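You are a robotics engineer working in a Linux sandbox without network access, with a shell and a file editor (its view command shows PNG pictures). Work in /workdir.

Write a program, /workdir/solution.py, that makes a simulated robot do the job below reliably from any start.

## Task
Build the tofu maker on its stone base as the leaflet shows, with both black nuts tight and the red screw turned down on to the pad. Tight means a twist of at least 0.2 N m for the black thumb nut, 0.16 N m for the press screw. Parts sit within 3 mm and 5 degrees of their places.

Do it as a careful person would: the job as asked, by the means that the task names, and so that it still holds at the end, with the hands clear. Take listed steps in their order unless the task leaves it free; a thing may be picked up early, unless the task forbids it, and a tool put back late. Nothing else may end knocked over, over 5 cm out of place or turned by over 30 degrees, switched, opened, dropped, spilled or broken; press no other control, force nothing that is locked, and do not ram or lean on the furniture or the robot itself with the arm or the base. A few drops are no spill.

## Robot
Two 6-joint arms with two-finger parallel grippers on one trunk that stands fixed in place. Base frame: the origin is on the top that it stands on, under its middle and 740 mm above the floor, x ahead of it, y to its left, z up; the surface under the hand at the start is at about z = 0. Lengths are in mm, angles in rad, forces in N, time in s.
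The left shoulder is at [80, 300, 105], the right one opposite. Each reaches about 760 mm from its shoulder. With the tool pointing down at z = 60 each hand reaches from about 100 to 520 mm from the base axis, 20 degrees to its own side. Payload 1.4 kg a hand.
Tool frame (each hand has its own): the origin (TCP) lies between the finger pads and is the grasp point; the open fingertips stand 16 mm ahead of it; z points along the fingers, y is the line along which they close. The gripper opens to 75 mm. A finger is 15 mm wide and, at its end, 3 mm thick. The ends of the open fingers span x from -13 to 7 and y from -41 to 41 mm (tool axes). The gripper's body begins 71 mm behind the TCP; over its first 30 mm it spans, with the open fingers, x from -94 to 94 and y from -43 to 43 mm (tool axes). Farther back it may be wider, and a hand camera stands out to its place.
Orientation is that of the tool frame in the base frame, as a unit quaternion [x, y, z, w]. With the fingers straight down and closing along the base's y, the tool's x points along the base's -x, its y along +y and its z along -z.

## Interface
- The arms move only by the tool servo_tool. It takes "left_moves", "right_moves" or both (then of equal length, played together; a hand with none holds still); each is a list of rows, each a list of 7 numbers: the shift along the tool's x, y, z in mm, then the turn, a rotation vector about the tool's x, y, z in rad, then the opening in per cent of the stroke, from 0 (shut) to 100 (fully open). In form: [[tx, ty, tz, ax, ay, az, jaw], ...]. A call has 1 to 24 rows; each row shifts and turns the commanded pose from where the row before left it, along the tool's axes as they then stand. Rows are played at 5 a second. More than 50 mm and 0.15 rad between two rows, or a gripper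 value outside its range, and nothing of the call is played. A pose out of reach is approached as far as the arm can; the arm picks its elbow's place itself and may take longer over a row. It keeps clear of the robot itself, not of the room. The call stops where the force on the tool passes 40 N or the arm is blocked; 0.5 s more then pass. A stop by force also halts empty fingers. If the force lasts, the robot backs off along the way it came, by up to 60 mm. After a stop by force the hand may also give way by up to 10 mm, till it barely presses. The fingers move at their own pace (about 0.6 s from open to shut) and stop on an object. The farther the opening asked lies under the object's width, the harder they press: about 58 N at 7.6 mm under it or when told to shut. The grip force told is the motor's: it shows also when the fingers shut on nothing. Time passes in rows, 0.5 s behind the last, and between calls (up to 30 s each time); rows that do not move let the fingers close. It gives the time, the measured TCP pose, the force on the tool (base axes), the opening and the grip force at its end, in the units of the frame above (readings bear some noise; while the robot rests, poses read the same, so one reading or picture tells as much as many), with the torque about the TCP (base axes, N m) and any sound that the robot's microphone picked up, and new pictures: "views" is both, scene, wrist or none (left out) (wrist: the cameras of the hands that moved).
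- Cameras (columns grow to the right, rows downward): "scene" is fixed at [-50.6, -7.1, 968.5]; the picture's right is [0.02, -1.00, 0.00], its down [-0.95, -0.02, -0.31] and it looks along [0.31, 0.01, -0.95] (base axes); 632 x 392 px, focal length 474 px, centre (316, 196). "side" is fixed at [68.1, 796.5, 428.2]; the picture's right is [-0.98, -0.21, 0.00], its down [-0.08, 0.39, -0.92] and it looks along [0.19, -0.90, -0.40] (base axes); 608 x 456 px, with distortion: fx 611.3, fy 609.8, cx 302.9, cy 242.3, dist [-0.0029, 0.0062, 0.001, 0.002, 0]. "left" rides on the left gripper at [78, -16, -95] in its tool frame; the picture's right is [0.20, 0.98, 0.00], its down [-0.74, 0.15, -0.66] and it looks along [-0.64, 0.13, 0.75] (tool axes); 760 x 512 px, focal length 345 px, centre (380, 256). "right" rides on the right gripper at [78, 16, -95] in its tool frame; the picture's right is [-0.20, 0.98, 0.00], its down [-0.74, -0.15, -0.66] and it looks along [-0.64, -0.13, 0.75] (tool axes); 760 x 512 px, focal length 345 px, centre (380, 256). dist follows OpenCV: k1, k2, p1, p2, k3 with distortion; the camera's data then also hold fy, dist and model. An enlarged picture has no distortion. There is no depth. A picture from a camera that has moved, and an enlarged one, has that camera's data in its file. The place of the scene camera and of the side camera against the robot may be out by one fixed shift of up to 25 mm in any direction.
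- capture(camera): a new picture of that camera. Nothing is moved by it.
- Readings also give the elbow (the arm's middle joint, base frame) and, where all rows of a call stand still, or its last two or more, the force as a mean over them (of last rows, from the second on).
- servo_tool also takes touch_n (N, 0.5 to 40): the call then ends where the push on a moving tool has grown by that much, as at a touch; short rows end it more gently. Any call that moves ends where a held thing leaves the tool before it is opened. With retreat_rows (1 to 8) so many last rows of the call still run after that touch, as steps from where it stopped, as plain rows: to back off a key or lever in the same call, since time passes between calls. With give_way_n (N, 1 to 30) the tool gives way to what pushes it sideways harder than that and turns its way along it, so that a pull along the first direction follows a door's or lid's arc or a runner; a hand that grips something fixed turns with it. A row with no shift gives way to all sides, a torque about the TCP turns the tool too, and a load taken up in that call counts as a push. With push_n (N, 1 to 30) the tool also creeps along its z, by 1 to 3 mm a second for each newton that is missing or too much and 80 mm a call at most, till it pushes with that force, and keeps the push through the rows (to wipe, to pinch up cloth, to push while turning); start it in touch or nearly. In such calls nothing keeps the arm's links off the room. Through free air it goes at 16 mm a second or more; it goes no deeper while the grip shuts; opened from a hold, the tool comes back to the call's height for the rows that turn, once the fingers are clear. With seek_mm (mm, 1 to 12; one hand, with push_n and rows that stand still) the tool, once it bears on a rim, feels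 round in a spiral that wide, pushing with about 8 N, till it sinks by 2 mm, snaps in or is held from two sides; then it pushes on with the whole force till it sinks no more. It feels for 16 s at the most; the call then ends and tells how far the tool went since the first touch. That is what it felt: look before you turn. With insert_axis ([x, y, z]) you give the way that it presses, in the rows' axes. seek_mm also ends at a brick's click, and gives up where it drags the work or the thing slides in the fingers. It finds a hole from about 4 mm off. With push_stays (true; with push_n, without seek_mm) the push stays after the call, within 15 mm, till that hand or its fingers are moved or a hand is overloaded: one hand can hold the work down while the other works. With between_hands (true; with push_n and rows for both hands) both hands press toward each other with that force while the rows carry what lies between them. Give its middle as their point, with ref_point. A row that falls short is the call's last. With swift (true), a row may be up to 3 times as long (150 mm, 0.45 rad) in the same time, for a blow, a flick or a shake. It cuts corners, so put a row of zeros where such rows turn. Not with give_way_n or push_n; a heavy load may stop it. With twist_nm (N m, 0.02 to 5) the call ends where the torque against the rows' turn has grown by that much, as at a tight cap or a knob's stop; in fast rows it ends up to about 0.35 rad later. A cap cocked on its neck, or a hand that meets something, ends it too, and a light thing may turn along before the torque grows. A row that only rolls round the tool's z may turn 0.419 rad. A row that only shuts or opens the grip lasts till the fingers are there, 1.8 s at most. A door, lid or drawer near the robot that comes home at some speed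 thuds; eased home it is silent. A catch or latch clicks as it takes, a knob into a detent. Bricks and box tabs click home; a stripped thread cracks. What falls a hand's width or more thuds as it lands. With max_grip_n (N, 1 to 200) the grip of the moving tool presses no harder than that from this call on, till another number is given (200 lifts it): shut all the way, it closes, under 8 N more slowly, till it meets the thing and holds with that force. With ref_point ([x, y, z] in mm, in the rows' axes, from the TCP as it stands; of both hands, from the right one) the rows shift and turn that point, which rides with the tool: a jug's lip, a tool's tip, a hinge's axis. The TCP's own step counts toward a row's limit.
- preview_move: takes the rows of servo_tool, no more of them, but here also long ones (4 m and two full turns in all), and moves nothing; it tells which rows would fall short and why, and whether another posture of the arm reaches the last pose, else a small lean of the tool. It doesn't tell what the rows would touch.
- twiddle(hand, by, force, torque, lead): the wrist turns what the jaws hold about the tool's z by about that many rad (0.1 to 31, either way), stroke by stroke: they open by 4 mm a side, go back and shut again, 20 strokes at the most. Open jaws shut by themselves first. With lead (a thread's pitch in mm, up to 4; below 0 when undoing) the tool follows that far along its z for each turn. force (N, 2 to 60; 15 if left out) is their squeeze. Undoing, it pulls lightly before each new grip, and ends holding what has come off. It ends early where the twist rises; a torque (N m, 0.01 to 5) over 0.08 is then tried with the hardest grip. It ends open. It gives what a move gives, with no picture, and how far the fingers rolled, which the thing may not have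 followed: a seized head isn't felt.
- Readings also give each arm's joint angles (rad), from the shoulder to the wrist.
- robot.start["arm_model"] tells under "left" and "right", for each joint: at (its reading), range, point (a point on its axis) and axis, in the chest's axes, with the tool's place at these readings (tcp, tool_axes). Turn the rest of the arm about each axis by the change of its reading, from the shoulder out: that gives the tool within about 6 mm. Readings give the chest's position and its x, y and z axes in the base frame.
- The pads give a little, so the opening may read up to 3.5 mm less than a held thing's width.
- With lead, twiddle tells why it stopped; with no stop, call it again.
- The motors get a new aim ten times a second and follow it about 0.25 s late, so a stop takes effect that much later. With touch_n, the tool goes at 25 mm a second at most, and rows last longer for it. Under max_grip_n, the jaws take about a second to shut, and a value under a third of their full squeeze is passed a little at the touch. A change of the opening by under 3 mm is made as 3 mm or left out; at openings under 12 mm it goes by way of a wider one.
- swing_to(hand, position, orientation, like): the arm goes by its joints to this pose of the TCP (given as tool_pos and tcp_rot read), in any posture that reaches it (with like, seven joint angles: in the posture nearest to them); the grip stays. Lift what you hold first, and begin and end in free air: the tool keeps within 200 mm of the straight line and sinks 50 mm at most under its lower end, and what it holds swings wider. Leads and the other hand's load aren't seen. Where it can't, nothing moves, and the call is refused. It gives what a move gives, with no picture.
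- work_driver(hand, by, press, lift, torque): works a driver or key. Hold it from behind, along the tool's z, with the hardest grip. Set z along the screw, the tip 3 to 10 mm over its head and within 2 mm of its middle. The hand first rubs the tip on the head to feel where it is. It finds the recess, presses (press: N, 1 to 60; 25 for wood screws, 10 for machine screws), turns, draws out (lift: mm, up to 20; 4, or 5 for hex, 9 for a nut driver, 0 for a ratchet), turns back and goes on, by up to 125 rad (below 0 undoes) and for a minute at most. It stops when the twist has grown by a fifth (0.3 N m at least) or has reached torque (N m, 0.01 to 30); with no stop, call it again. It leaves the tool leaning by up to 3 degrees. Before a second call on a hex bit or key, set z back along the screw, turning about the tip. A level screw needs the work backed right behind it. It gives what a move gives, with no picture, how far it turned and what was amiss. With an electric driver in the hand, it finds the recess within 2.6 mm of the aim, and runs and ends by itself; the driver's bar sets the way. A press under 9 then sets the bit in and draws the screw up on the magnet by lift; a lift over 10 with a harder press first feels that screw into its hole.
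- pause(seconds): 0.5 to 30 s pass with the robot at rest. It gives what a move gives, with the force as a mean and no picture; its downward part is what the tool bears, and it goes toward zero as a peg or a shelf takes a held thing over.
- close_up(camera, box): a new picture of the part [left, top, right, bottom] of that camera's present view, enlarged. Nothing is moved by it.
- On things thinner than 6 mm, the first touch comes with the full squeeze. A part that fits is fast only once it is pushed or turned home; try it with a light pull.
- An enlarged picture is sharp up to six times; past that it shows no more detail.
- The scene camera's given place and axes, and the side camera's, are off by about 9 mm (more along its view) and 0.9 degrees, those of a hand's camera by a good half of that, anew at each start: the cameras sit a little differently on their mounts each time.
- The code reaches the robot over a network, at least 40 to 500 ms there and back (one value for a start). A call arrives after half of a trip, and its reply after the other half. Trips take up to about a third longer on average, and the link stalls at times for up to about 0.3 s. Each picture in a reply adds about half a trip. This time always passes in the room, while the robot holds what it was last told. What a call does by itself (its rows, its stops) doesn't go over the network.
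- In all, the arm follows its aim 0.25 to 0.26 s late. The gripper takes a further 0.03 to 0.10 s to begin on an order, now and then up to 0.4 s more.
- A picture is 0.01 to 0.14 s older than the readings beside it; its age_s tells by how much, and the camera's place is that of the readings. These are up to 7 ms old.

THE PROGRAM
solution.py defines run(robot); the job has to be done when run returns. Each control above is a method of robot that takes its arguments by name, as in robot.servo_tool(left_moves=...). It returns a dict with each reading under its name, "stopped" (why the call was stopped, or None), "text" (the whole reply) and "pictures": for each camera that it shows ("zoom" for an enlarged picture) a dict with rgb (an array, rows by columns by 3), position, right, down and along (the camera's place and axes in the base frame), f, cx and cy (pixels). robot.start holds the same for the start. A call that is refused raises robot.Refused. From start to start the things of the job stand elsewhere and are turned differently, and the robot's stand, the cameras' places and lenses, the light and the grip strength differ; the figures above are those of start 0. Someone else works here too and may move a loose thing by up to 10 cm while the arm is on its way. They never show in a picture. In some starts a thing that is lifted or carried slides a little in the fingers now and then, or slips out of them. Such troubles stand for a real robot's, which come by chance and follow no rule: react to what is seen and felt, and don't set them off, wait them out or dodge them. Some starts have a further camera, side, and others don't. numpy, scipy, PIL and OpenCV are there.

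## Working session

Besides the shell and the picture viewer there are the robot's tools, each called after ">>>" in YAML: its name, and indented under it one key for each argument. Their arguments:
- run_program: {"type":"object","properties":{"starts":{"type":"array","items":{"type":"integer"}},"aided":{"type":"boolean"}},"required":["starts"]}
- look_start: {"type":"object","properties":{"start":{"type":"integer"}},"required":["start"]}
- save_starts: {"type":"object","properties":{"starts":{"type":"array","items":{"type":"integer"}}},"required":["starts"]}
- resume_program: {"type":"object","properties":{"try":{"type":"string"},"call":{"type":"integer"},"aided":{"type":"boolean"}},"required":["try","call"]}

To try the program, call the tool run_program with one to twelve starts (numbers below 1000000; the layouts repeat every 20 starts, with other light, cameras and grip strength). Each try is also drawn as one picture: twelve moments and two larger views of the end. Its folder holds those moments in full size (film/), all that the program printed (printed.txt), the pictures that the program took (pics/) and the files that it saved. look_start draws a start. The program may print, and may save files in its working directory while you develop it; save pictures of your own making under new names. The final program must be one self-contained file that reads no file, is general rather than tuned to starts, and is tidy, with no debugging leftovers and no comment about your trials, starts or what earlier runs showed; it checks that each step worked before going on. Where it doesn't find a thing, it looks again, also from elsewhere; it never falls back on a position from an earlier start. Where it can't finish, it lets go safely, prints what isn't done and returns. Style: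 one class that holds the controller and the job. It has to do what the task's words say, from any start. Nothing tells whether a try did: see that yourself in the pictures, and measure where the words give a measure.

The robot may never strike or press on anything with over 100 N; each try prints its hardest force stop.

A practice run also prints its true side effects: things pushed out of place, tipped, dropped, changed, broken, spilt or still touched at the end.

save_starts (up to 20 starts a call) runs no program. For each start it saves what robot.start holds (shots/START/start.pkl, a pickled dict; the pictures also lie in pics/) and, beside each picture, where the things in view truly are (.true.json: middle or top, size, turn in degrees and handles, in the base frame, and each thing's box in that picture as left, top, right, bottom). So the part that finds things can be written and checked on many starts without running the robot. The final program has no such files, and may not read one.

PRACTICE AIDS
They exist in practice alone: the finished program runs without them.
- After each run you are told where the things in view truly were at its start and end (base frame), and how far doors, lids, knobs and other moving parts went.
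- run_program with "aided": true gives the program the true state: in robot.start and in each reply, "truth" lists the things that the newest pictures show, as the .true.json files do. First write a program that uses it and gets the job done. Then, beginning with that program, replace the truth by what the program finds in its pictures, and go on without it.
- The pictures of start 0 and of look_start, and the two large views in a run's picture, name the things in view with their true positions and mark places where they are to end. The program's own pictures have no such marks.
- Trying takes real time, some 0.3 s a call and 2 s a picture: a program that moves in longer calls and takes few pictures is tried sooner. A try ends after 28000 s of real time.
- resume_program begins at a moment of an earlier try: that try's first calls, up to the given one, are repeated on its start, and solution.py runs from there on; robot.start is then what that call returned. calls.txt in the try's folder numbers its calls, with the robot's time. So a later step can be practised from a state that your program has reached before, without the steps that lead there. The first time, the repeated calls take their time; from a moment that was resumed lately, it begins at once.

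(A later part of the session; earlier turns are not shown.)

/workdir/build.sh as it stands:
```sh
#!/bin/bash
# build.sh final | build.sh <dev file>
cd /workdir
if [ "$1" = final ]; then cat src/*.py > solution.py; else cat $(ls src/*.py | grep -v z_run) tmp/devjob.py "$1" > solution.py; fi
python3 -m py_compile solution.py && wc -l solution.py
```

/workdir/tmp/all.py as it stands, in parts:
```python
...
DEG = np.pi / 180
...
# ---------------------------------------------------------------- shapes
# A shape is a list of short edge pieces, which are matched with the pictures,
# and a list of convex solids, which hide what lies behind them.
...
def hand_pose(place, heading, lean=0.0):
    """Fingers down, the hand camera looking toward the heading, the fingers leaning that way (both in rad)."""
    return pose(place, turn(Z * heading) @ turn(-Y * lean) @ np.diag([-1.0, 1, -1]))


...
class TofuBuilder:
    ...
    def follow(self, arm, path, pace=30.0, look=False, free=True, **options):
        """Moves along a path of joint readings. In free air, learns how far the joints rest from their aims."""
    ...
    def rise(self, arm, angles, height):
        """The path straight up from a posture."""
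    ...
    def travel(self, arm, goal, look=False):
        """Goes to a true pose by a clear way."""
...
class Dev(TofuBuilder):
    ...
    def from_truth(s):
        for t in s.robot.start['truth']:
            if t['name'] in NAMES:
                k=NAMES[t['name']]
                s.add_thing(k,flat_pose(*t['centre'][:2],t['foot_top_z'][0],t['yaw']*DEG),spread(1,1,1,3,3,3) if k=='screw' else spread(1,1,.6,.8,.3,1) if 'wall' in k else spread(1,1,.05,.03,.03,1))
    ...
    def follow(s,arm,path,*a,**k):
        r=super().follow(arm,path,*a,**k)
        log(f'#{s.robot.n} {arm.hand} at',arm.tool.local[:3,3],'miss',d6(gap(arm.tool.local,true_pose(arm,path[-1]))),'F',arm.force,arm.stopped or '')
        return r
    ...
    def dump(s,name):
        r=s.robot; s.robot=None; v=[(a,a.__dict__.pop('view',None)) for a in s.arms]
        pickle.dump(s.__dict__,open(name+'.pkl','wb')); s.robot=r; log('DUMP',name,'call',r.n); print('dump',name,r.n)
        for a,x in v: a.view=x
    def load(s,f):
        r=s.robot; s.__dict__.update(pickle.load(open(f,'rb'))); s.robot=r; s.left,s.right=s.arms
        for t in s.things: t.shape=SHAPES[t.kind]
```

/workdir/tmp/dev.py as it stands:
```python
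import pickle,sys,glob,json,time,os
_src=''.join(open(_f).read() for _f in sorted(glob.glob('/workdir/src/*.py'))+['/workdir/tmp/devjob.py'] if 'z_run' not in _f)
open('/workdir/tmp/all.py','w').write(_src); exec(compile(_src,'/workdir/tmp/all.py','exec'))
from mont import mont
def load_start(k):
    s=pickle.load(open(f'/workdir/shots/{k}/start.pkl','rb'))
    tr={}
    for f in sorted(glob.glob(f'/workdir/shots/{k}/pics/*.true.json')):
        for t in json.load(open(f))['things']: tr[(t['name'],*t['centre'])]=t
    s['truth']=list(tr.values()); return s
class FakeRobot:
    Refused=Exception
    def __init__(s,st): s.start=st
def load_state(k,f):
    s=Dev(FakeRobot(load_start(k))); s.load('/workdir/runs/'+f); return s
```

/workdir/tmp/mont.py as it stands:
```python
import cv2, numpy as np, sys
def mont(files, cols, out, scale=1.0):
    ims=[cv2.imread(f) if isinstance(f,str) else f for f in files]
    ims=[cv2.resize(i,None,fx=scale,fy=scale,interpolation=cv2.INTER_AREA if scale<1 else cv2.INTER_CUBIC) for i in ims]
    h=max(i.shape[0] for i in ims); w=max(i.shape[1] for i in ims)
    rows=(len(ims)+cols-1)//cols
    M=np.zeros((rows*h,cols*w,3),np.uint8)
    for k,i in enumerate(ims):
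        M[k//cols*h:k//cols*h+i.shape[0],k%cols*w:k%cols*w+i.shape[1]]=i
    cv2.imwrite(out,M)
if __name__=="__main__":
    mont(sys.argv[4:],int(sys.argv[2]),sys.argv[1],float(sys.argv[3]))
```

```bash
cd /workdir && cat > tmp/p1.py <<'E'
def run(robot):
    s=Dev(robot); rec=[]
    try:
        s.from_truth(); L,R=s.arms
        s.observe=lambda v: []
        def keep(tag,r): rec.append((tag,{k:v for k,v in r.items() if k!='text'}))
        def scene():
            for box in ([0,0,316,196],[316,0,632,196],[0,196,316,392],[316,196,632,392]): keep('zoom',s.robot.close_up(camera='scene',box=box))
        def go(a,T):
            s.travel(a,T,True); keep(a.hand,s.robot.last)
        keep('start',robot.start)
        for a in s.arms:
            s.follow(a,np.array(s.rise(a,a.angles,225)),35); keep('move',s.robot.last)
            side=1 if a is L else -1
            go(a,hand_pose((290, side * 370, 225), side * 10 * DEG, 22 * DEG))
        scene()
        go(R,hand_pose((220,-260,215),10*DEG,22*DEG))
        go(R,hand_pose((200,-200,215),65*DEG,24*DEG))
        go(R,hand_pose((290,-370,225),-10*DEG,22*DEG))
        go(L,hand_pose((260,160,225),-20*DEG,22*DEG))
        scene()
        go(L,hand_pose((200,200,225),-70*DEG,28*DEG))
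        go(L,hand_pose((220,290,225),5*DEG,28*DEG))
    except Exception: traceback.print_exc()
    pickle.dump(rec,open('rec.pkl','wb'))
E
./build.sh tmp/p1.py; free -m; df -h /workdir | tail -1
```

```text
1569 solution.py
               total        used        free      shared  buff/cache   available
Mem:            3984         349        3410          13         447        3635
Swap:              0           0           0
/dev/vda        252G  2.6G   79G   4% /
```

>>> run_program:
  starts: [105,12,20,9,107,16,17,10,3,14,11,2]
  aided: true

```text
start 105: the program ran to its end; ended at 26 s after 18 calls; force stops 0; side effects: none; picture: runs/026_start105/film.png
truly, at the start (base frame, mm): tofu maker base middle [329.0, 131.0, 88.0], turned -95.0 degrees; drain plate middle [216.0, -99.0, 6.0], turned -104.0 degrees; long mould wall middle [395.0, -271.0, 40.0], turned 4.0 degrees; short mould wall middle [390.0, -183.0, 40.0], turned 4.0 degrees; long mould wall middle [398.0, -315.0, 40.0], turned 4.0 degrees; short mould wall middle [393.0, -227.0, 40.0], turned 4.0 degrees; pressing board middle [164.0, 146.0, 20.0], turned -62.0 degrees; pressure pad middle [133.0, -47.0, 8.0], turned -73.0 degrees; cross beam middle [452.0, 125.0, 10.0], turned -91.0 degrees; black thumb nut middle [414.0, -57.0, 8.0], turned -60.0 degrees; black thumb nut middle [332.0, -41.0, 8.0], turned -61.0 degrees; press screw middle [223.0, 342.0, 41.0], turned -123.0 degrees; drying rack middle [394.0, -249.0, 10.0], turned 4.0 degrees; green leaf glass middle [305.0, 460.0, 38.0], turned -90.0 degrees; screw stand middle [223.0, 342.0, 16.0], turned -123.0 degrees; amber tea flask middle [210.0, 460.0, 33.0], turned -90.0 degrees
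truly, at the end (base frame, mm): tofu maker base middle [329.0, 131.0, 88.0], turned -95.0 degrees; drain plate middle [216.0, -99.0, 6.0], turned -104.0 degrees; long mould wall middle [395.0, -271.0, 40.0], turned 4.0 degrees; short mould wall middle [390.0, -183.0, 40.0], turned 4.0 degrees; long mould wall middle [398.0, -315.0, 40.0], turned 4.0 degrees; short mould wall middle [393.0, -227.0, 40.0], turned 4.0 degrees; pressing board middle [164.0, 146.0, 20.0], turned -62.0 degrees; pressure pad middle [133.0, -47.0, 8.0], turned -73.0 degrees; cross beam middle [452.0, 125.0, 10.0], turned -91.0 degrees; black thumb nut middle [414.0, -57.0, 8.0], turned -60.0 degrees; black thumb nut middle [332.0, -41.0, 8.0], turned -61.0 degrees; press screw middle [223.0, 342.0, 41.0], turned -123.0 degrees; screw stand middle [223.0, 342.0, 16.0], turned -123.0 degrees; amber tea flask middle [210.0, 460.0, 33.0], turned -90.0 degrees; green leaf glass middle [305.0, 460.0, 38.0], turned -90.0 degrees; drying rack middle [394.0, -249.0, 10.0], turned 4.0 degrees

start 12: the program ran to its end; ended at 28 s after 18 calls; force stops 0; side effects: none; picture: runs/026_start12/film.png
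truly, at the start (base frame, mm): tofu maker base middle [336.0, 150.0, 88.0], turned -93.0 degrees; drain plate middle [280.0, -64.0, 6.0], turned -93.0 degrees; long mould wall middle [276.0, -262.0, 40.0], turned 4.0 degrees; short mould wall middle [270.0, -174.0, 40.0], turned 4.0 degrees; long mould wall middle [278.0, -306.0, 40.0], turned 4.0 degrees; short mould wall middle [273.0, -218.0, 40.0], turned 4.0 degrees; pressing board middle [189.0, 175.0, 20.0], turned -103.0 degrees; pressure pad middle [202.0, -107.0, 8.0], turned -92.0 degrees; cross beam middle [447.0, 130.0, 10.0], turned -90.0 degrees; black thumb nut middle [363.0, -57.0, 8.0], turned -64.0 degrees; black thumb nut middle [411.0, -91.0, 8.0], turned -90.0 degrees; press screw middle [164.0, 298.0, 41.0], turned -93.0 degrees; drying rack middle [274.0, -240.0, 10.0], turned 4.0 degrees; green leaf glass middle [305.0, 460.0, 38.0], turned -90.0 degrees; screw stand middle [164.0, 298.0, 16.0], turned -93.0 degrees; amber tea flask middle [210.0, 460.0, 33.0], turned -90.0 degrees
truly, at the end (base frame, mm): tofu maker base middle [336.0, 150.0, 88.0], turned -93.0 degrees; drain plate middle [280.0, -64.0, 6.0], turned -93.0 degrees; long mould wall middle [276.0, -262.0, 40.0], turned 4.0 degrees; short mould wall middle [270.0, -174.0, 40.0], turned 4.0 degrees; long mould wall middle [278.0, -306.0, 40.0], turned 4.0 degrees; short mould wall middle [273.0, -218.0, 40.0], turned 4.0 degrees; pressing board middle [189.0, 175.0, 20.0], turned -103.0 degrees; pressure pad middle [202.0, -107.0, 8.0], turned -92.0 degrees; cross beam middle [447.0, 130.0, 10.0], turned -90.0 degrees; black thumb nut middle [363.0, -57.0, 8.0], turned -64.0 degrees; black thumb nut middle [411.0,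 -91.0, 8.0], turned -90.0 degrees; press screw middle [164.0, 298.0, 41.0], turned -93.0 degrees; screw stand middle [164.0, 298.0, 16.0], turned -93.0 degrees; amber tea flask middle [210.0, 460.0, 33.0], turned -90.0 degrees; drying rack middle [274.0, -240.0, 10.0], turned 4.0 degrees; green leaf glass middle [305.0, 460.0, 38.0], turned -90.0 degrees

start 20: the program ran to its end; ended at 38 s after 18 calls; force stops 0; side effects: none; picture: runs/026_start20/film.png
truly, at the start (base frame, mm): tofu maker base middle [345.0, 143.0, 88.0], turned -88.0 degrees; drain plate middle [265.0, -114.0, 6.0], turned -78.0 degrees; long mould wall middle [397.0, -263.0, 40.0], turned -8.0 degrees; short mould wall middle [409.0, -176.0, 40.0], turned -8.0 degrees; long mould wall middle [391.0, -306.0, 40.0], turned -8.0 degrees; short mould wall middle [403.0, -219.0, 40.0], turned -8.0 degrees; pressing board middle [181.0, 194.0, 20.0], turned -127.0 degrees; pressure pad middle [187.0, -120.0, 8.0], turned -113.0 degrees; cross beam middle [461.0, 176.0, 10.0], turned -91.0 degrees; black thumb nut middle [340.0, -32.0, 8.0], turned -119.0 degrees; black thumb nut middle [424.0, -75.0, 8.0], turned -83.0 degrees; press screw middle [293.0, 334.0, 41.0], turned -129.0 degrees; drying rack middle [400.0, -241.0, 10.0], turned -8.0 degrees; screw stand middle [293.0, 334.0, 16.0], turned -129.0 degrees; green leaf glass middle [305.0, 460.0, 38.0], turned -90.0 degrees; amber tea flask middle [210.0, 460.0, 33.0], turned -90.0 degrees
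truly, at the end (base frame, mm): tofu maker base middle [345.0, 143.0, 88.0], turned -88.0 degrees; drain plate middle [265.0, -114.0, 6.0], turned -78.0 degrees; long mould wall middle [397.0, -263.0, 40.0], turned -8.0 degrees; short mould wall middle [409.0, -176.0, 40.0], turned -8.0 degrees; long mould wall middle [391.0, -306.0, 40.0], turned -8.0 degrees; short mould wall middle [403.0, -219.0, 40.0], turned -8.0 degrees; pressing board middle [181.0, 194.0, 20.0], turned -127.0 degrees; pressure pad middle [187.0, -120.0, 8.0], turned -113.0 degrees; cross beam middle [461.0, 176.0, 10.0], turned -91.0 degrees; black thumb nut middle [340.0, -32.0, 8.0], turned -119.0 degrees; black thumb nut middle [424.0, -75.0, 8.0], turned -83.0 degrees; press screw middle [293.0, 334.0, 41.0], turned -129.0 degrees; screw stand middle [293.0, 334.0, 16.0], turned -129.0 degrees; amber tea flask middle [210.0, 460.0, 33.0], turned -90.0 degrees; green leaf glass middle [305.0, 460.0, 38.0], turned -90.0 degrees; drying rack middle [400.0, -241.0, 10.0], turned -8.0 degrees

start 9: the program ran to its end; ended at 34 s after 18 calls; force stops 0; side effects: none; picture: runs/026_start9/film.png
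truly, at the start (base frame, mm): tofu maker base middle [338.0, 152.0, 88.0], turned -92.0 degrees; drain plate middle [282.0, -81.0, 6.0], turned -93.0 degrees; long mould wall middle [239.0, -274.0, 40.0], turned -2.0 degrees; short mould wall middle [242.0, -186.0, 40.0], turned -2.0 degrees; long mould wall middle [237.0, -318.0, 40.0], turned -2.0 degrees; short mould wall middle [241.0, -230.0, 40.0], turned -2.0 degrees; pressing board middle [181.0, 135.0, 20.0], turned -115.0 degrees; pressure pad middle [214.0, -44.0, 8.0], turned -57.0 degrees; cross beam middle [450.0, 112.0, 10.0], turned -91.0 degrees; black thumb nut middle [420.0, -72.0, 8.0], turned -83.0 degrees; black thumb nut middle [359.0, -55.0, 8.0], turned -69.0 degrees; press screw middle [292.0, 348.0, 41.0], turned -118.0 degrees; screw stand middle [292.0, 348.0, 16.0], turned -118.0 degrees; drying rack middle [240.0, -252.0, 10.0], turned -2.0 degrees; green leaf glass middle [305.0, 460.0, 38.0], turned -90.0 degrees; amber tea flask middle [210.0, 460.0, 33.0], turned -90.0 degrees
truly, at the end (base frame, mm): tofu maker base middle [338.0, 152.0, 88.0], turned -92.0 degrees; drain plate middle [282.0, -81.0, 6.0], turned -93.0 degrees; long mould wall middle [239.0, -274.0, 40.0], turned -2.0 degrees; short mould wall middle [242.0, -186.0, 40.0], turned -2.0 degrees; long mould wall middle [237.0, -318.0, 40.0], turned -2.0 degrees; short mould wall middle [241.0, -230.0, 40.0], turned -2.0 degrees; pressing board middle [181.0, 135.0, 20.0], turned -115.0 degrees; pressure pad middle [214.0, -44.0, 8.0], turned -57.0 degrees; cross beam middle [450.0, 112.0, 10.0], turned -91.0 degrees; black thumb nut middle [420.0, -72.0, 8.0], turned -83.0 degrees; black thumb nut middle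 [359.0, -55.0, 8.0], turned -69.0 degrees; press screw middle [292.0, 348.0, 41.0], turned -118.0 degrees; screw stand middle [292.0, 348.0, 16.0], turned -118.0 degrees; drying rack middle [240.0, -252.0, 10.0], turned -2.0 degrees; amber tea flask middle [210.0, 460.0, 33.0], turned -90.0 degrees; green leaf glass middle [305.0, 460.0, 38.0], turned -90.0 degrees

start 107: the program ran to its end; ended at 28 s after 18 calls; force stops 0; side effects: none; picture: runs/026_start107/film.png
truly, at the start (base frame, mm): tofu maker base middle [332.0, 128.0, 88.0], turned -93.0 degrees; drain plate middle [212.0, -36.0, 6.0], turned -87.0 degrees; long mould wall middle [333.0, -264.0, 40.0], turned 14.0 degrees; short mould wall middle [312.0, -179.0, 40.0], turned 14.0 degrees; long mould wall middle [344.0, -307.0, 40.0], turned 14.0 degrees; short mould wall middle [323.0, -222.0, 40.0], turned 14.0 degrees; pressing board middle [180.0, 185.0, 20.0], turned -84.0 degrees; pressure pad middle [118.0, 33.0, 8.0], turned -74.0 degrees; cross beam middle [444.0, 194.0, 10.0], turned -94.0 degrees; black thumb nut middle [451.0, -52.0, 8.0], turned -78.0 degrees; black thumb nut middle [339.0, -42.0, 8.0], turned -101.0 degrees; press screw middle [362.0, 341.0, 41.0], turned -102.0 degrees; screw stand middle [362.0, 341.0, 16.0], turned -102.0 degrees; drying rack middle [328.0, -243.0, 10.0], turned 14.0 degrees; green leaf glass middle [305.0, 460.0, 38.0], turned -90.0 degrees; tofu maker leaflet middle [595.0, -125.0, 133.0], turned -89.0 degrees
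truly, at the end (base frame, mm): tofu maker base middle [332.0, 128.0, 88.0], turned -93.0 degrees; drain plate middle [212.0, -36.0, 6.0], turned -87.0 degrees; long mould wall middle [333.0, -264.0, 40.0], turned 14.0 degrees; short mould wall middle [312.0, -179.0, 40.0], turned 14.0 degrees; long mould wall middle [344.0, -307.0, 40.0], turned 14.0 degrees; short mould wall middle [323.0, -222.0, 40.0], turned 14.0 degrees; pressing board middle [180.0, 185.0, 20.0], turned -84.0 degrees; pressure pad middle [118.0, 33.0, 8.0], turned -74.0 degrees; cross beam middle [444.0, 194.0, 10.0], turned -94.0 degrees; black thumb nut middle [451.0, -52.0, 8.0], turned -78.0 degrees; black thumb nut middle [339.0, -42.0, 8.0], turned -101.0 degrees; press screw middle [362.0, 341.0, 41.0], turned -102.0 degrees; drying rack middle [328.0, -243.0, 10.0], turned 14.0 degrees; screw stand middle [362.0, 341.0, 16.0], turned -102.0 degrees; amber tea flask middle [210.0, 460.0, 33.0], turned -90.0 degrees; green leaf glass middle [305.0, 460.0, 38.0], turned -90.0 degrees

start 16: the program ran to its end; ended at 29 s after 18 calls; force stops 0; side effects: none; picture: runs/026_start16/film.png
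truly, at the start (base frame, mm): tofu maker base middle [330.0, 128.0, 88.0], turned -92.0 degrees; drain plate middle [254.0, -85.0, 6.0], turned -79.0 degrees; long mould wall middle [250.0, -268.0, 40.0], turned -6.0 degrees; short mould wall middle [259.0, -181.0, 40.0], turned -6.0 degrees; long mould wall middle [246.0, -312.0, 40.0], turned -6.0 degrees; short mould wall middle [255.0, -225.0, 40.0], turned -6.0 degrees; pressing board middle [173.0, 159.0, 20.0], turned -94.0 degrees; pressure pad middle [160.0, -11.0, 8.0], turned -64.0 degrees; cross beam middle [434.0, 147.0, 10.0], turned -89.0 degrees; black thumb nut middle [411.0, -47.0, 8.0], turned -78.0 degrees; black thumb nut middle [368.0, -145.0, 8.0], turned -110.0 degrees; press screw middle [172.0, 280.0, 41.0], turned -82.0 degrees; drying rack middle [253.0, -247.0, 10.0], turned -6.0 degrees; green leaf glass middle [305.0, 460.0, 38.0], turned -90.0 degrees; screw stand middle [172.0, 280.0, 16.0], turned -82.0 degrees; amber tea flask middle [210.0, 460.0, 33.0], turned -90.0 degrees
truly, at the end (base frame, mm): tofu maker base middle [330.0, 128.0, 88.0], turned -92.0 degrees; drain plate middle [254.0, -85.0, 6.0], turned -79.0 degrees; long mould wall middle [250.0, -268.0, 40.0], turned -6.0 degrees; short mould wall middle [259.0, -181.0, 40.0], turned -6.0 degrees; long mould wall middle [246.0, -312.0, 40.0], turned -6.0 degrees; short mould wall middle [255.0, -225.0, 40.0], turned -6.0 degrees; pressing board middle [173.0, 159.0, 20.0], turned -94.0 degrees; pressure pad middle [160.0, -11.0, 8.0], turned -64.0 degrees; cross beam middle [434.0, 147.0, 10.0], turned -89.0 degrees; black thumb nut middle [411.0, -47.0, 8.0], turned -78.0 degrees; black thumb nut middle [368.0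, -145.0, 8.0], turned -110.0 degrees; press screw middle [172.0, 280.0, 41.0], turned -82.0 degrees; screw stand middle [172.0, 280.0, 16.0], turned -82.0 degrees; drying rack middle [253.0, -247.0, 10.0], turned -6.0 degrees; amber tea flask middle [210.0, 460.0, 33.0], turned -90.0 degrees; green leaf glass middle [305.0, 460.0, 38.0], turned -90.0 degrees

start 17: the program ran to its end; ended at 33 s after 18 calls; force stops 0; side effects: none; picture: runs/026_start17/film.png
truly, at the start (base frame, mm): tofu maker base middle [338.0, 130.0, 88.0], turned -91.0 degrees; drain plate middle [200.0, -86.0, 6.0], turned -78.0 degrees; long mould wall middle [321.0, -268.0, 40.0], turned -13.0 degrees; short mould wall middle [341.0, -183.0, 40.0], turned -13.0 degrees; long mould wall middle [311.0, -311.0, 40.0], turned -13.0 degrees; short mould wall middle [331.0, -226.0, 40.0], turned -13.0 degrees; pressing board middle [184.0, 161.0, 20.0], turned -96.0 degrees; pressure pad middle [165.0, 20.0, 8.0], turned -95.0 degrees; cross beam middle [465.0, 55.0, 10.0], turned -93.0 degrees; black thumb nut middle [302.0, -85.0, 8.0], turned -89.0 degrees; black thumb nut middle [404.0, -39.0, 8.0], turned -61.0 degrees; press screw middle [237.0, 314.0, 41.0], turned -108.0 degrees; drying rack middle [326.0, -247.0, 10.0], turned -13.0 degrees; screw stand middle [237.0, 314.0, 16.0], turned -108.0 degrees; green leaf glass middle [305.0, 460.0, 38.0], turned -90.0 degrees; amber tea flask middle [210.0, 460.0, 33.0], turned -90.0 degrees
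truly, at the end (base frame, mm): tofu maker base middle [338.0, 130.0, 88.0], turned -91.0 degrees; drain plate middle [200.0, -86.0, 6.0], turned -78.0 degrees; long mould wall middle [321.0, -268.0, 40.0], turned -13.0 degrees; short mould wall middle [341.0, -183.0, 40.0], turned -13.0 degrees; long mould wall middle [311.0, -311.0, 40.0], turned -13.0 degrees; short mould wall middle [331.0, -226.0, 40.0], turned -13.0 degrees; pressing board middle [184.0, 161.0, 20.0], turned -96.0 degrees; pressure pad middle [165.0, 20.0, 8.0], turned -95.0 degrees; cross beam middle [465.0, 55.0, 10.0], turned -93.0 degrees; black thumb nut middle [302.0, -85.0, 8.0], turned -89.0 degrees; black thumb nut middle [404.0, -39.0, 8.0], turned -61.0 degrees; press screw middle [237.0, 314.0, 41.0], turned -108.0 degrees; screw stand middle [237.0, 314.0, 16.0], turned -108.0 degrees; drying rack middle [326.0, -247.0, 10.0], turned -13.0 degrees; amber tea flask middle [210.0, 460.0, 33.0], turned -90.0 degrees; green leaf glass middle [305.0, 460.0, 38.0], turned -90.0 degrees

start 10: the program ran to its end; ended at 27 s after 18 calls; force stops 0; side effects: none; picture: runs/026_start10/film.png
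truly, at the start (base frame, mm): tofu maker base middle [349.0, 130.0, 88.0], turned -90.0 degrees; drain plate middle [224.0, -18.0, 6.0], turned -90.0 degrees; long mould wall middle [316.0, -269.0, 40.0], turned 5.0 degrees; short mould wall middle [307.0, -182.0, 40.0], turned 5.0 degrees; long mould wall middle [320.0, -313.0, 40.0], turned 5.0 degrees; short mould wall middle [311.0, -226.0, 40.0], turned 5.0 degrees; pressing board middle [216.0, 187.0, 20.0], turned -84.0 degrees; pressure pad middle [160.0, -8.0, 8.0], turned -70.0 degrees; cross beam middle [447.0, 130.0, 10.0], turned -90.0 degrees; black thumb nut middle [439.0, -38.0, 8.0], turned -86.0 degrees; black thumb nut middle [293.0, -69.0, 8.0], turned -81.0 degrees; press screw middle [329.0, 346.0, 41.0], turned -76.0 degrees; screw stand middle [329.0, 346.0, 16.0], turned -76.0 degrees; drying rack middle [313.0, -248.0, 10.0], turned 5.0 degrees; green leaf glass middle [305.0, 460.0, 38.0], turned -90.0 degrees; tofu maker leaflet middle [600.0, -58.0, 133.0], turned -86.0 degrees
truly, at the end (base frame, mm): tofu maker base middle [349.0, 130.0, 88.0], turned -90.0 degrees; drain plate middle [224.0, -18.0, 6.0], turned -90.0 degrees; long mould wall middle [316.0, -269.0, 40.0], turned 5.0 degrees; short mould wall middle [307.0, -182.0, 40.0], turned 5.0 degrees; long mould wall middle [320.0, -313.0, 40.0], turned 5.0 degrees; short mould wall middle [311.0, -226.0, 40.0], turned 5.0 degrees; pressing board middle [216.0, 187.0, 20.0], turned -84.0 degrees; pressure pad middle [160.0, -8.0, 8.0], turned -70.0 degrees; cross beam middle [447.0, 130.0, 10.0], turned -90.0 degrees; black thumb nut middle [439.0, -38.0, 8.0], turned -86.0 degrees; black thumb nut middle [293.0, -69.0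, 8.0], turned -81.0 degrees; press screw middle [329.0, 346.0, 41.0], turned -76.0 degrees; screw stand middle [329.0, 346.0, 16.0], turned -76.0 degrees; drying rack middle [313.0, -248.0, 10.0], turned 5.0 degrees; amber tea flask middle [210.0, 460.0, 33.0], turned -90.0 degrees; green leaf glass middle [305.0, 460.0, 38.0], turned -90.0 degrees

start 3: the program ran to its end; ended at 31 s after 18 calls; force stops 0; side effects: none; picture: runs/026_start3/film.png
truly, at the start (base frame, mm): tofu maker base middle [333.0, 131.0, 88.0], turned -97.0 degrees; drain plate middle [301.0, -75.0, 6.0], turned -85.0 degrees; long mould wall middle [254.0, -268.0, 40.0], turned -15.0 degrees; short mould wall middle [277.0, -183.0, 40.0], turned -15.0 degrees; long mould wall middle [242.0, -310.0, 40.0], turned -15.0 degrees; short mould wall middle [265.0, -226.0, 40.0], turned -15.0 degrees; pressing board middle [178.0, 110.0, 20.0], turned -113.0 degrees; pressure pad middle [210.0, -69.0, 8.0], turned -61.0 degrees; cross beam middle [457.0, 112.0, 10.0], turned -94.0 degrees; black thumb nut middle [437.0, -67.0, 8.0], turned -83.0 degrees; black thumb nut middle [374.0, -72.0, 8.0], turned -103.0 degrees; press screw middle [292.0, 353.0, 41.0], turned -67.0 degrees; screw stand middle [292.0, 353.0, 16.0], turned -67.0 degrees; drying rack middle [259.0, -247.0, 10.0], turned -15.0 degrees; green leaf glass middle [305.0, 460.0, 38.0], turned -90.0 degrees; amber tea flask middle [210.0, 460.0, 33.0], turned -90.0 degrees
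truly, at the end (base frame, mm): tofu maker base middle [333.0, 131.0, 88.0], turned -97.0 degrees; drain plate middle [301.0, -75.0, 6.0], turned -85.0 degrees; long mould wall middle [254.0, -268.0, 40.0], turned -15.0 degrees; short mould wall middle [277.0, -183.0, 40.0], turned -15.0 degrees; long mould wall middle [242.0, -310.0, 40.0], turned -15.0 degrees; short mould wall middle [265.0, -226.0, 40.0], turned -15.0 degrees; pressing board middle [178.0, 110.0, 20.0], turned -113.0 degrees; pressure pad middle [210.0, -69.0, 8.0], turned -61.0 degrees; cross beam middle [457.0, 112.0, 10.0], turned -94.0 degrees; black thumb nut middle [437.0, -67.0, 8.0], turned -83.0 degrees; black thumb nut middle [374.0, -72.0, 8.0], turned -103.0 degrees; press screw middle [292.0, 353.0, 41.0], turned -67.0 degrees; screw stand middle [292.0, 353.0, 16.0], turned -67.0 degrees; amber tea flask middle [210.0, 460.0, 33.0], turned -90.0 degrees; drying rack middle [259.0, -247.0, 10.0], turned -15.0 degrees; green leaf glass middle [305.0, 460.0, 38.0], turned -90.0 degrees

start 14: the program ran to its end; ended at 29 s after 18 calls; force stops 0; side effects: none; picture: runs/026_start14/film.png
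truly, at the start (base frame, mm): tofu maker base middle [349.0, 138.0, 88.0], turned -89.0 degrees; drain plate middle [277.0, -87.0, 6.0], turned -78.0 degrees; long mould wall middle [227.0, -272.0, 40.0], turned 1.0 degrees; short mould wall middle [225.0, -184.0, 40.0], turned 1.0 degrees; long mould wall middle [228.0, -316.0, 40.0], turned 1.0 degrees; short mould wall middle [226.0, -228.0, 40.0], turned 1.0 degrees; pressing board middle [218.0, 100.0, 20.0], turned -76.0 degrees; pressure pad middle [172.0, -87.0, 8.0], turned -97.0 degrees; cross beam middle [470.0, 136.0, 10.0], turned -96.0 degrees; black thumb nut middle [424.0, -79.0, 8.0], turned -117.0 degrees; black thumb nut middle [364.0, -28.0, 8.0], turned -96.0 degrees; press screw middle [196.0, 247.0, 41.0], turned -86.0 degrees; drying rack middle [227.0, -250.0, 10.0], turned 1.0 degrees; green leaf glass middle [305.0, 460.0, 38.0], turned -90.0 degrees; screw stand middle [196.0, 247.0, 16.0], turned -86.0 degrees; amber tea flask middle [210.0, 460.0, 33.0], turned -90.0 degrees
truly, at the end (base frame, mm): tofu maker base middle [349.0, 138.0, 88.0], turned -89.0 degrees; drain plate middle [277.0, -87.0, 6.0], turned -78.0 degrees; long mould wall middle [227.0, -272.0, 40.0], turned 1.0 degrees; short mould wall middle [225.0, -184.0, 40.0], turned 1.0 degrees; long mould wall middle [228.0, -316.0, 40.0], turned 1.0 degrees; short mould wall middle [226.0, -228.0, 40.0], turned 1.0 degrees; pressing board middle [218.0, 100.0, 20.0], turned -76.0 degrees; pressure pad middle [172.0, -87.0, 8.0], turned -97.0 degrees; cross beam middle [470.0, 136.0, 10.0], turned -96.0 degrees; black thumb nut middle [424.0, -79.0, 8.0], turned -117.0 degrees; black thumb nut middle [364.0, -28.0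, 8.0], turned -96.0 degrees; press screw middle [196.0, 247.0, 41.0], turned -86.0 degrees; screw stand middle [196.0, 247.0, 16.0], turned -86.0 degrees; drying rack middle [227.0, -250.0, 10.0], turned 1.0 degrees; amber tea flask middle [210.0, 460.0, 33.0], turned -90.0 degrees; green leaf glass middle [305.0, 460.0, 38.0], turned -90.0 degrees

start 11: the program ran to its end; ended at 31 s after 18 calls; force stops 0; side effects: none; picture: runs/026_start11/film.png
truly, at the start (base frame, mm): tofu maker base middle [339.0, 149.0, 88.0], turned -89.0 degrees; drain plate middle [301.0, -72.0, 6.0], turned -82.0 degrees; long mould wall middle [279.0, -270.0, 40.0], turned 12.0 degrees; short mould wall middle [261.0, -184.0, 40.0], turned 12.0 degrees; long mould wall middle [288.0, -313.0, 40.0], turned 12.0 degrees; short mould wall middle [270.0, -227.0, 40.0], turned 12.0 degrees; pressing board middle [166.0, 137.0, 20.0], turned -115.0 degrees; pressure pad middle [154.0, -35.0, 8.0], turned -121.0 degrees; cross beam middle [448.0, 153.0, 10.0], turned -88.0 degrees; black thumb nut middle [449.0, -19.0, 8.0], turned -80.0 degrees; black thumb nut middle [404.0, -91.0, 8.0], turned -82.0 degrees; press screw middle [240.0, 328.0, 41.0], turned -83.0 degrees; drying rack middle [275.0, -249.0, 10.0], turned 12.0 degrees; screw stand middle [239.0, 328.0, 16.0], turned -83.0 degrees; green leaf glass middle [305.0, 460.0, 38.0], turned -90.0 degrees; amber tea flask middle [210.0, 460.0, 33.0], turned -90.0 degrees
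truly, at the end (base frame, mm): tofu maker base middle [339.0, 149.0, 88.0], turned -89.0 degrees; drain plate middle [301.0, -72.0, 6.0], turned -82.0 degrees; long mould wall middle [279.0, -270.0, 40.0], turned 12.0 degrees; short mould wall middle [261.0, -184.0, 40.0], turned 12.0 degrees; long mould wall middle [288.0, -313.0, 40.0], turned 12.0 degrees; short mould wall middle [270.0, -227.0, 40.0], turned 12.0 degrees; pressing board middle [166.0, 137.0, 20.0], turned -115.0 degrees; pressure pad middle [154.0, -35.0, 8.0], turned -121.0 degrees; cross beam middle [448.0, 153.0, 10.0], turned -88.0 degrees; black thumb nut middle [449.0, -19.0, 8.0], turned -80.0 degrees; black thumb nut middle [404.0, -91.0, 8.0], turned -82.0 degrees; press screw middle [240.0, 328.0, 41.0], turned -83.0 degrees; screw stand middle [239.0, 328.0, 16.0], turned -83.0 degrees; drying rack middle [275.0, -249.0, 10.0], turned 12.0 degrees; amber tea flask middle [210.0, 460.0, 33.0], turned -90.0 degrees; green leaf glass middle [305.0, 460.0, 38.0], turned -90.0 degrees

start 2: the program ran to its end; ended at 27 s after 18 calls; force stops 0; side effects: none; picture: runs/026_start2/film.png
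truly, at the start (base frame, mm): tofu maker base middle [334.0, 134.0, 88.0], turned -97.0 degrees; drain plate middle [248.0, -87.0, 6.0], turned -92.0 degrees; long mould wall middle [237.0, -268.0, 40.0], turned -7.0 degrees; short mould wall middle [249.0, -181.0, 40.0], turned -7.0 degrees; long mould wall middle [232.0, -311.0, 40.0], turned -7.0 degrees; short mould wall middle [243.0, -224.0, 40.0], turned -7.0 degrees; pressing board middle [161.0, 127.0, 20.0], turned -105.0 degrees; pressure pad middle [147.0, -17.0, 8.0], turned -107.0 degrees; cross beam middle [447.0, 130.0, 10.0], turned -90.0 degrees; black thumb nut middle [425.0, -68.0, 8.0], turned -66.0 degrees; black thumb nut middle [312.0, -48.0, 8.0], turned -81.0 degrees; press screw middle [354.0, 335.0, 41.0], turned -100.0 degrees; screw stand middle [354.0, 335.0, 16.0], turned -100.0 degrees; drying rack middle [240.0, -246.0, 10.0], turned -7.0 degrees; green leaf glass middle [305.0, 460.0, 38.0], turned -90.0 degrees; amber tea flask middle [210.0, 460.0, 33.0], turned -90.0 degrees
truly, at the end (base frame, mm): tofu maker base middle [334.0, 134.0, 88.0], turned -97.0 degrees; drain plate middle [248.0, -87.0, 6.0], turned -92.0 degrees; long mould wall middle [237.0, -268.0, 40.0], turned -7.0 degrees; short mould wall middle [249.0, -181.0, 40.0], turned -7.0 degrees; long mould wall middle [232.0, -311.0, 40.0], turned -7.0 degrees; short mould wall middle [243.0, -224.0, 40.0], turned -7.0 degrees; pressing board middle [161.0, 127.0, 20.0], turned -105.0 degrees; pressure pad middle [147.0, -17.0, 8.0], turned -107.0 degrees; cross beam middle [447.0, 130.0, 10.0], turned -90.0 degrees; black thumb nut middle [425.0, -68.0, 8.0], turned -66.0 degrees; black thumb nut middle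 [312.0, -48.0, 8.0], turned -81.0 degrees; press screw middle [354.0, 335.0, 41.0], turned -100.0 degrees; drying rack middle [240.0, -246.0, 10.0], turned -7.0 degrees; screw stand middle [354.0, 335.0, 16.0], turned -100.0 degrees; amber tea flask middle [210.0, 460.0, 33.0], turned -90.0 degrees; green leaf glass middle [305.0, 460.0, 38.0], turned -90.0 degrees
```

```bash
cd /workdir && ls -la runs/026*/rec.pkl
```

```text
-rw-r--r-- 1 agent agent 19260437 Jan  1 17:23 runs/026_start10/rec.pkl
-rw-r--r-- 1 agent agent 19260559 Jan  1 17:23 runs/026_start105/rec.pkl
-rw-r--r-- 1 agent agent 19260560 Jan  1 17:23 runs/026_start107/rec.pkl
-rw-r--r-- 1 agent agent 19260557 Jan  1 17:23 runs/026_start11/rec.pkl
-rw-r--r-- 1 agent agent 19260557 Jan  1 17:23 runs/026_start12/rec.pkl
-rw-r--r-- 1 agent agent 19260554 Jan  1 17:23 runs/026_start14/rec.pkl
-rw-r--r-- 1 agent agent 19260554 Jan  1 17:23 runs/026_start16/rec.pkl
-rw-r--r-- 1 agent agent 19260554 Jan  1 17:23 runs/026_start17/rec.pkl
-rw-r--r-- 1 agent agent 19260557 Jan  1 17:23 runs/026_start2/rec.pkl
-rw-r--r-- 1 agent agent 19260574 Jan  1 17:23 runs/026_start20/rec.pkl
-rw-r--r-- 1 agent agent 19260554 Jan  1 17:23 runs/026_start3/rec.pkl
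-rw-r--r-- 1 agent agent 19260557 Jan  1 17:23 runs/026_start9/rec.pkl
```

```bash
cd /workdir
cat > tmp/rec.py <<'E'
import sys; sys.path.insert(0,'/workdir/tmp')
from dev import *
KS=[105, 12, 20, 9, 107, 16, 17, 10, 3, 14, 11, 2]
def load_rec(k):
    rec=pickle.load(open(f'/workdir/runs/026_start{k}/rec.pkl','rb'))
    tr={}
    for tag,r in rec:
        for t in r.get('truth',[]): tr[(t['name'],round(t['centre'][0]/8),round(t['centre'][1]/8))]=t
    truth=[]
    for t in tr.values():
        if not any(u['name']==t['name'] and np.hypot(*np.subtract(u['centre'],t['centre'])[:2])<5 for u in truth): truth.append(t)
    out=[]; z=[]
    for tag,r in rec:
        if tag=='zoom':
            z.append(r['pictures']['zoom'])
            if len(z)==4:
                out.append(('scene',dict(z[0],rgb=np.vstack([np.hstack([z[0]['rgb'],z[1]['rgb']]),np.hstack([z[2]['rgb'],z[3]['rgb']])])))); z=[]
        else: out.append((tag,r))
    return out,truth
E
python3 - <<'E'
import sys; sys.path.insert(0,'/workdir/tmp')
from rec import *
out,truth=load_rec(105)
print([t for t,_ in out]); print({k:v for k,v in out[5][1].items() if k!='rgb'}, out[0][1]['pictures']['scene']['f'],out[0][1]['pictures']['scene']['cx'])
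ims=[r['rgb'] if t=='scene' else r['pictures'][t]['rgb'] for t,r in out if t in('scene','left','right')]
for i,im in enumerate(ims): cv2.imwrite(f'tmp/v{i}.png',cv2.resize(im[...,::-1],(760,512),interpolation=cv2.INTER_AREA))
print(len(ims))
E
python3 tmp/mont.py tmp/m.jpg 3 0.7 tmp/v?.png; cp tmp/m.jpg tmp/m1.jpg
```

```text
['start', 'move', 'left', 'move', 'right', 'scene', 'right', 'right', 'right', 'left', 'scene', 'left', 'left']
{'position': array([ -57.8,  406.4, 1302.7]), 'right': array([-0.7, -0.7,  0. ]), 'down': array([-0.6,  0.7, -0.4]), 'along': array([ 0.3, -0.3, -0.9]), 'f': 1077.0, 'cx': 632.0, 'cy': 392.0, 'age_s': 0.092} 538.5 316.0
10
```

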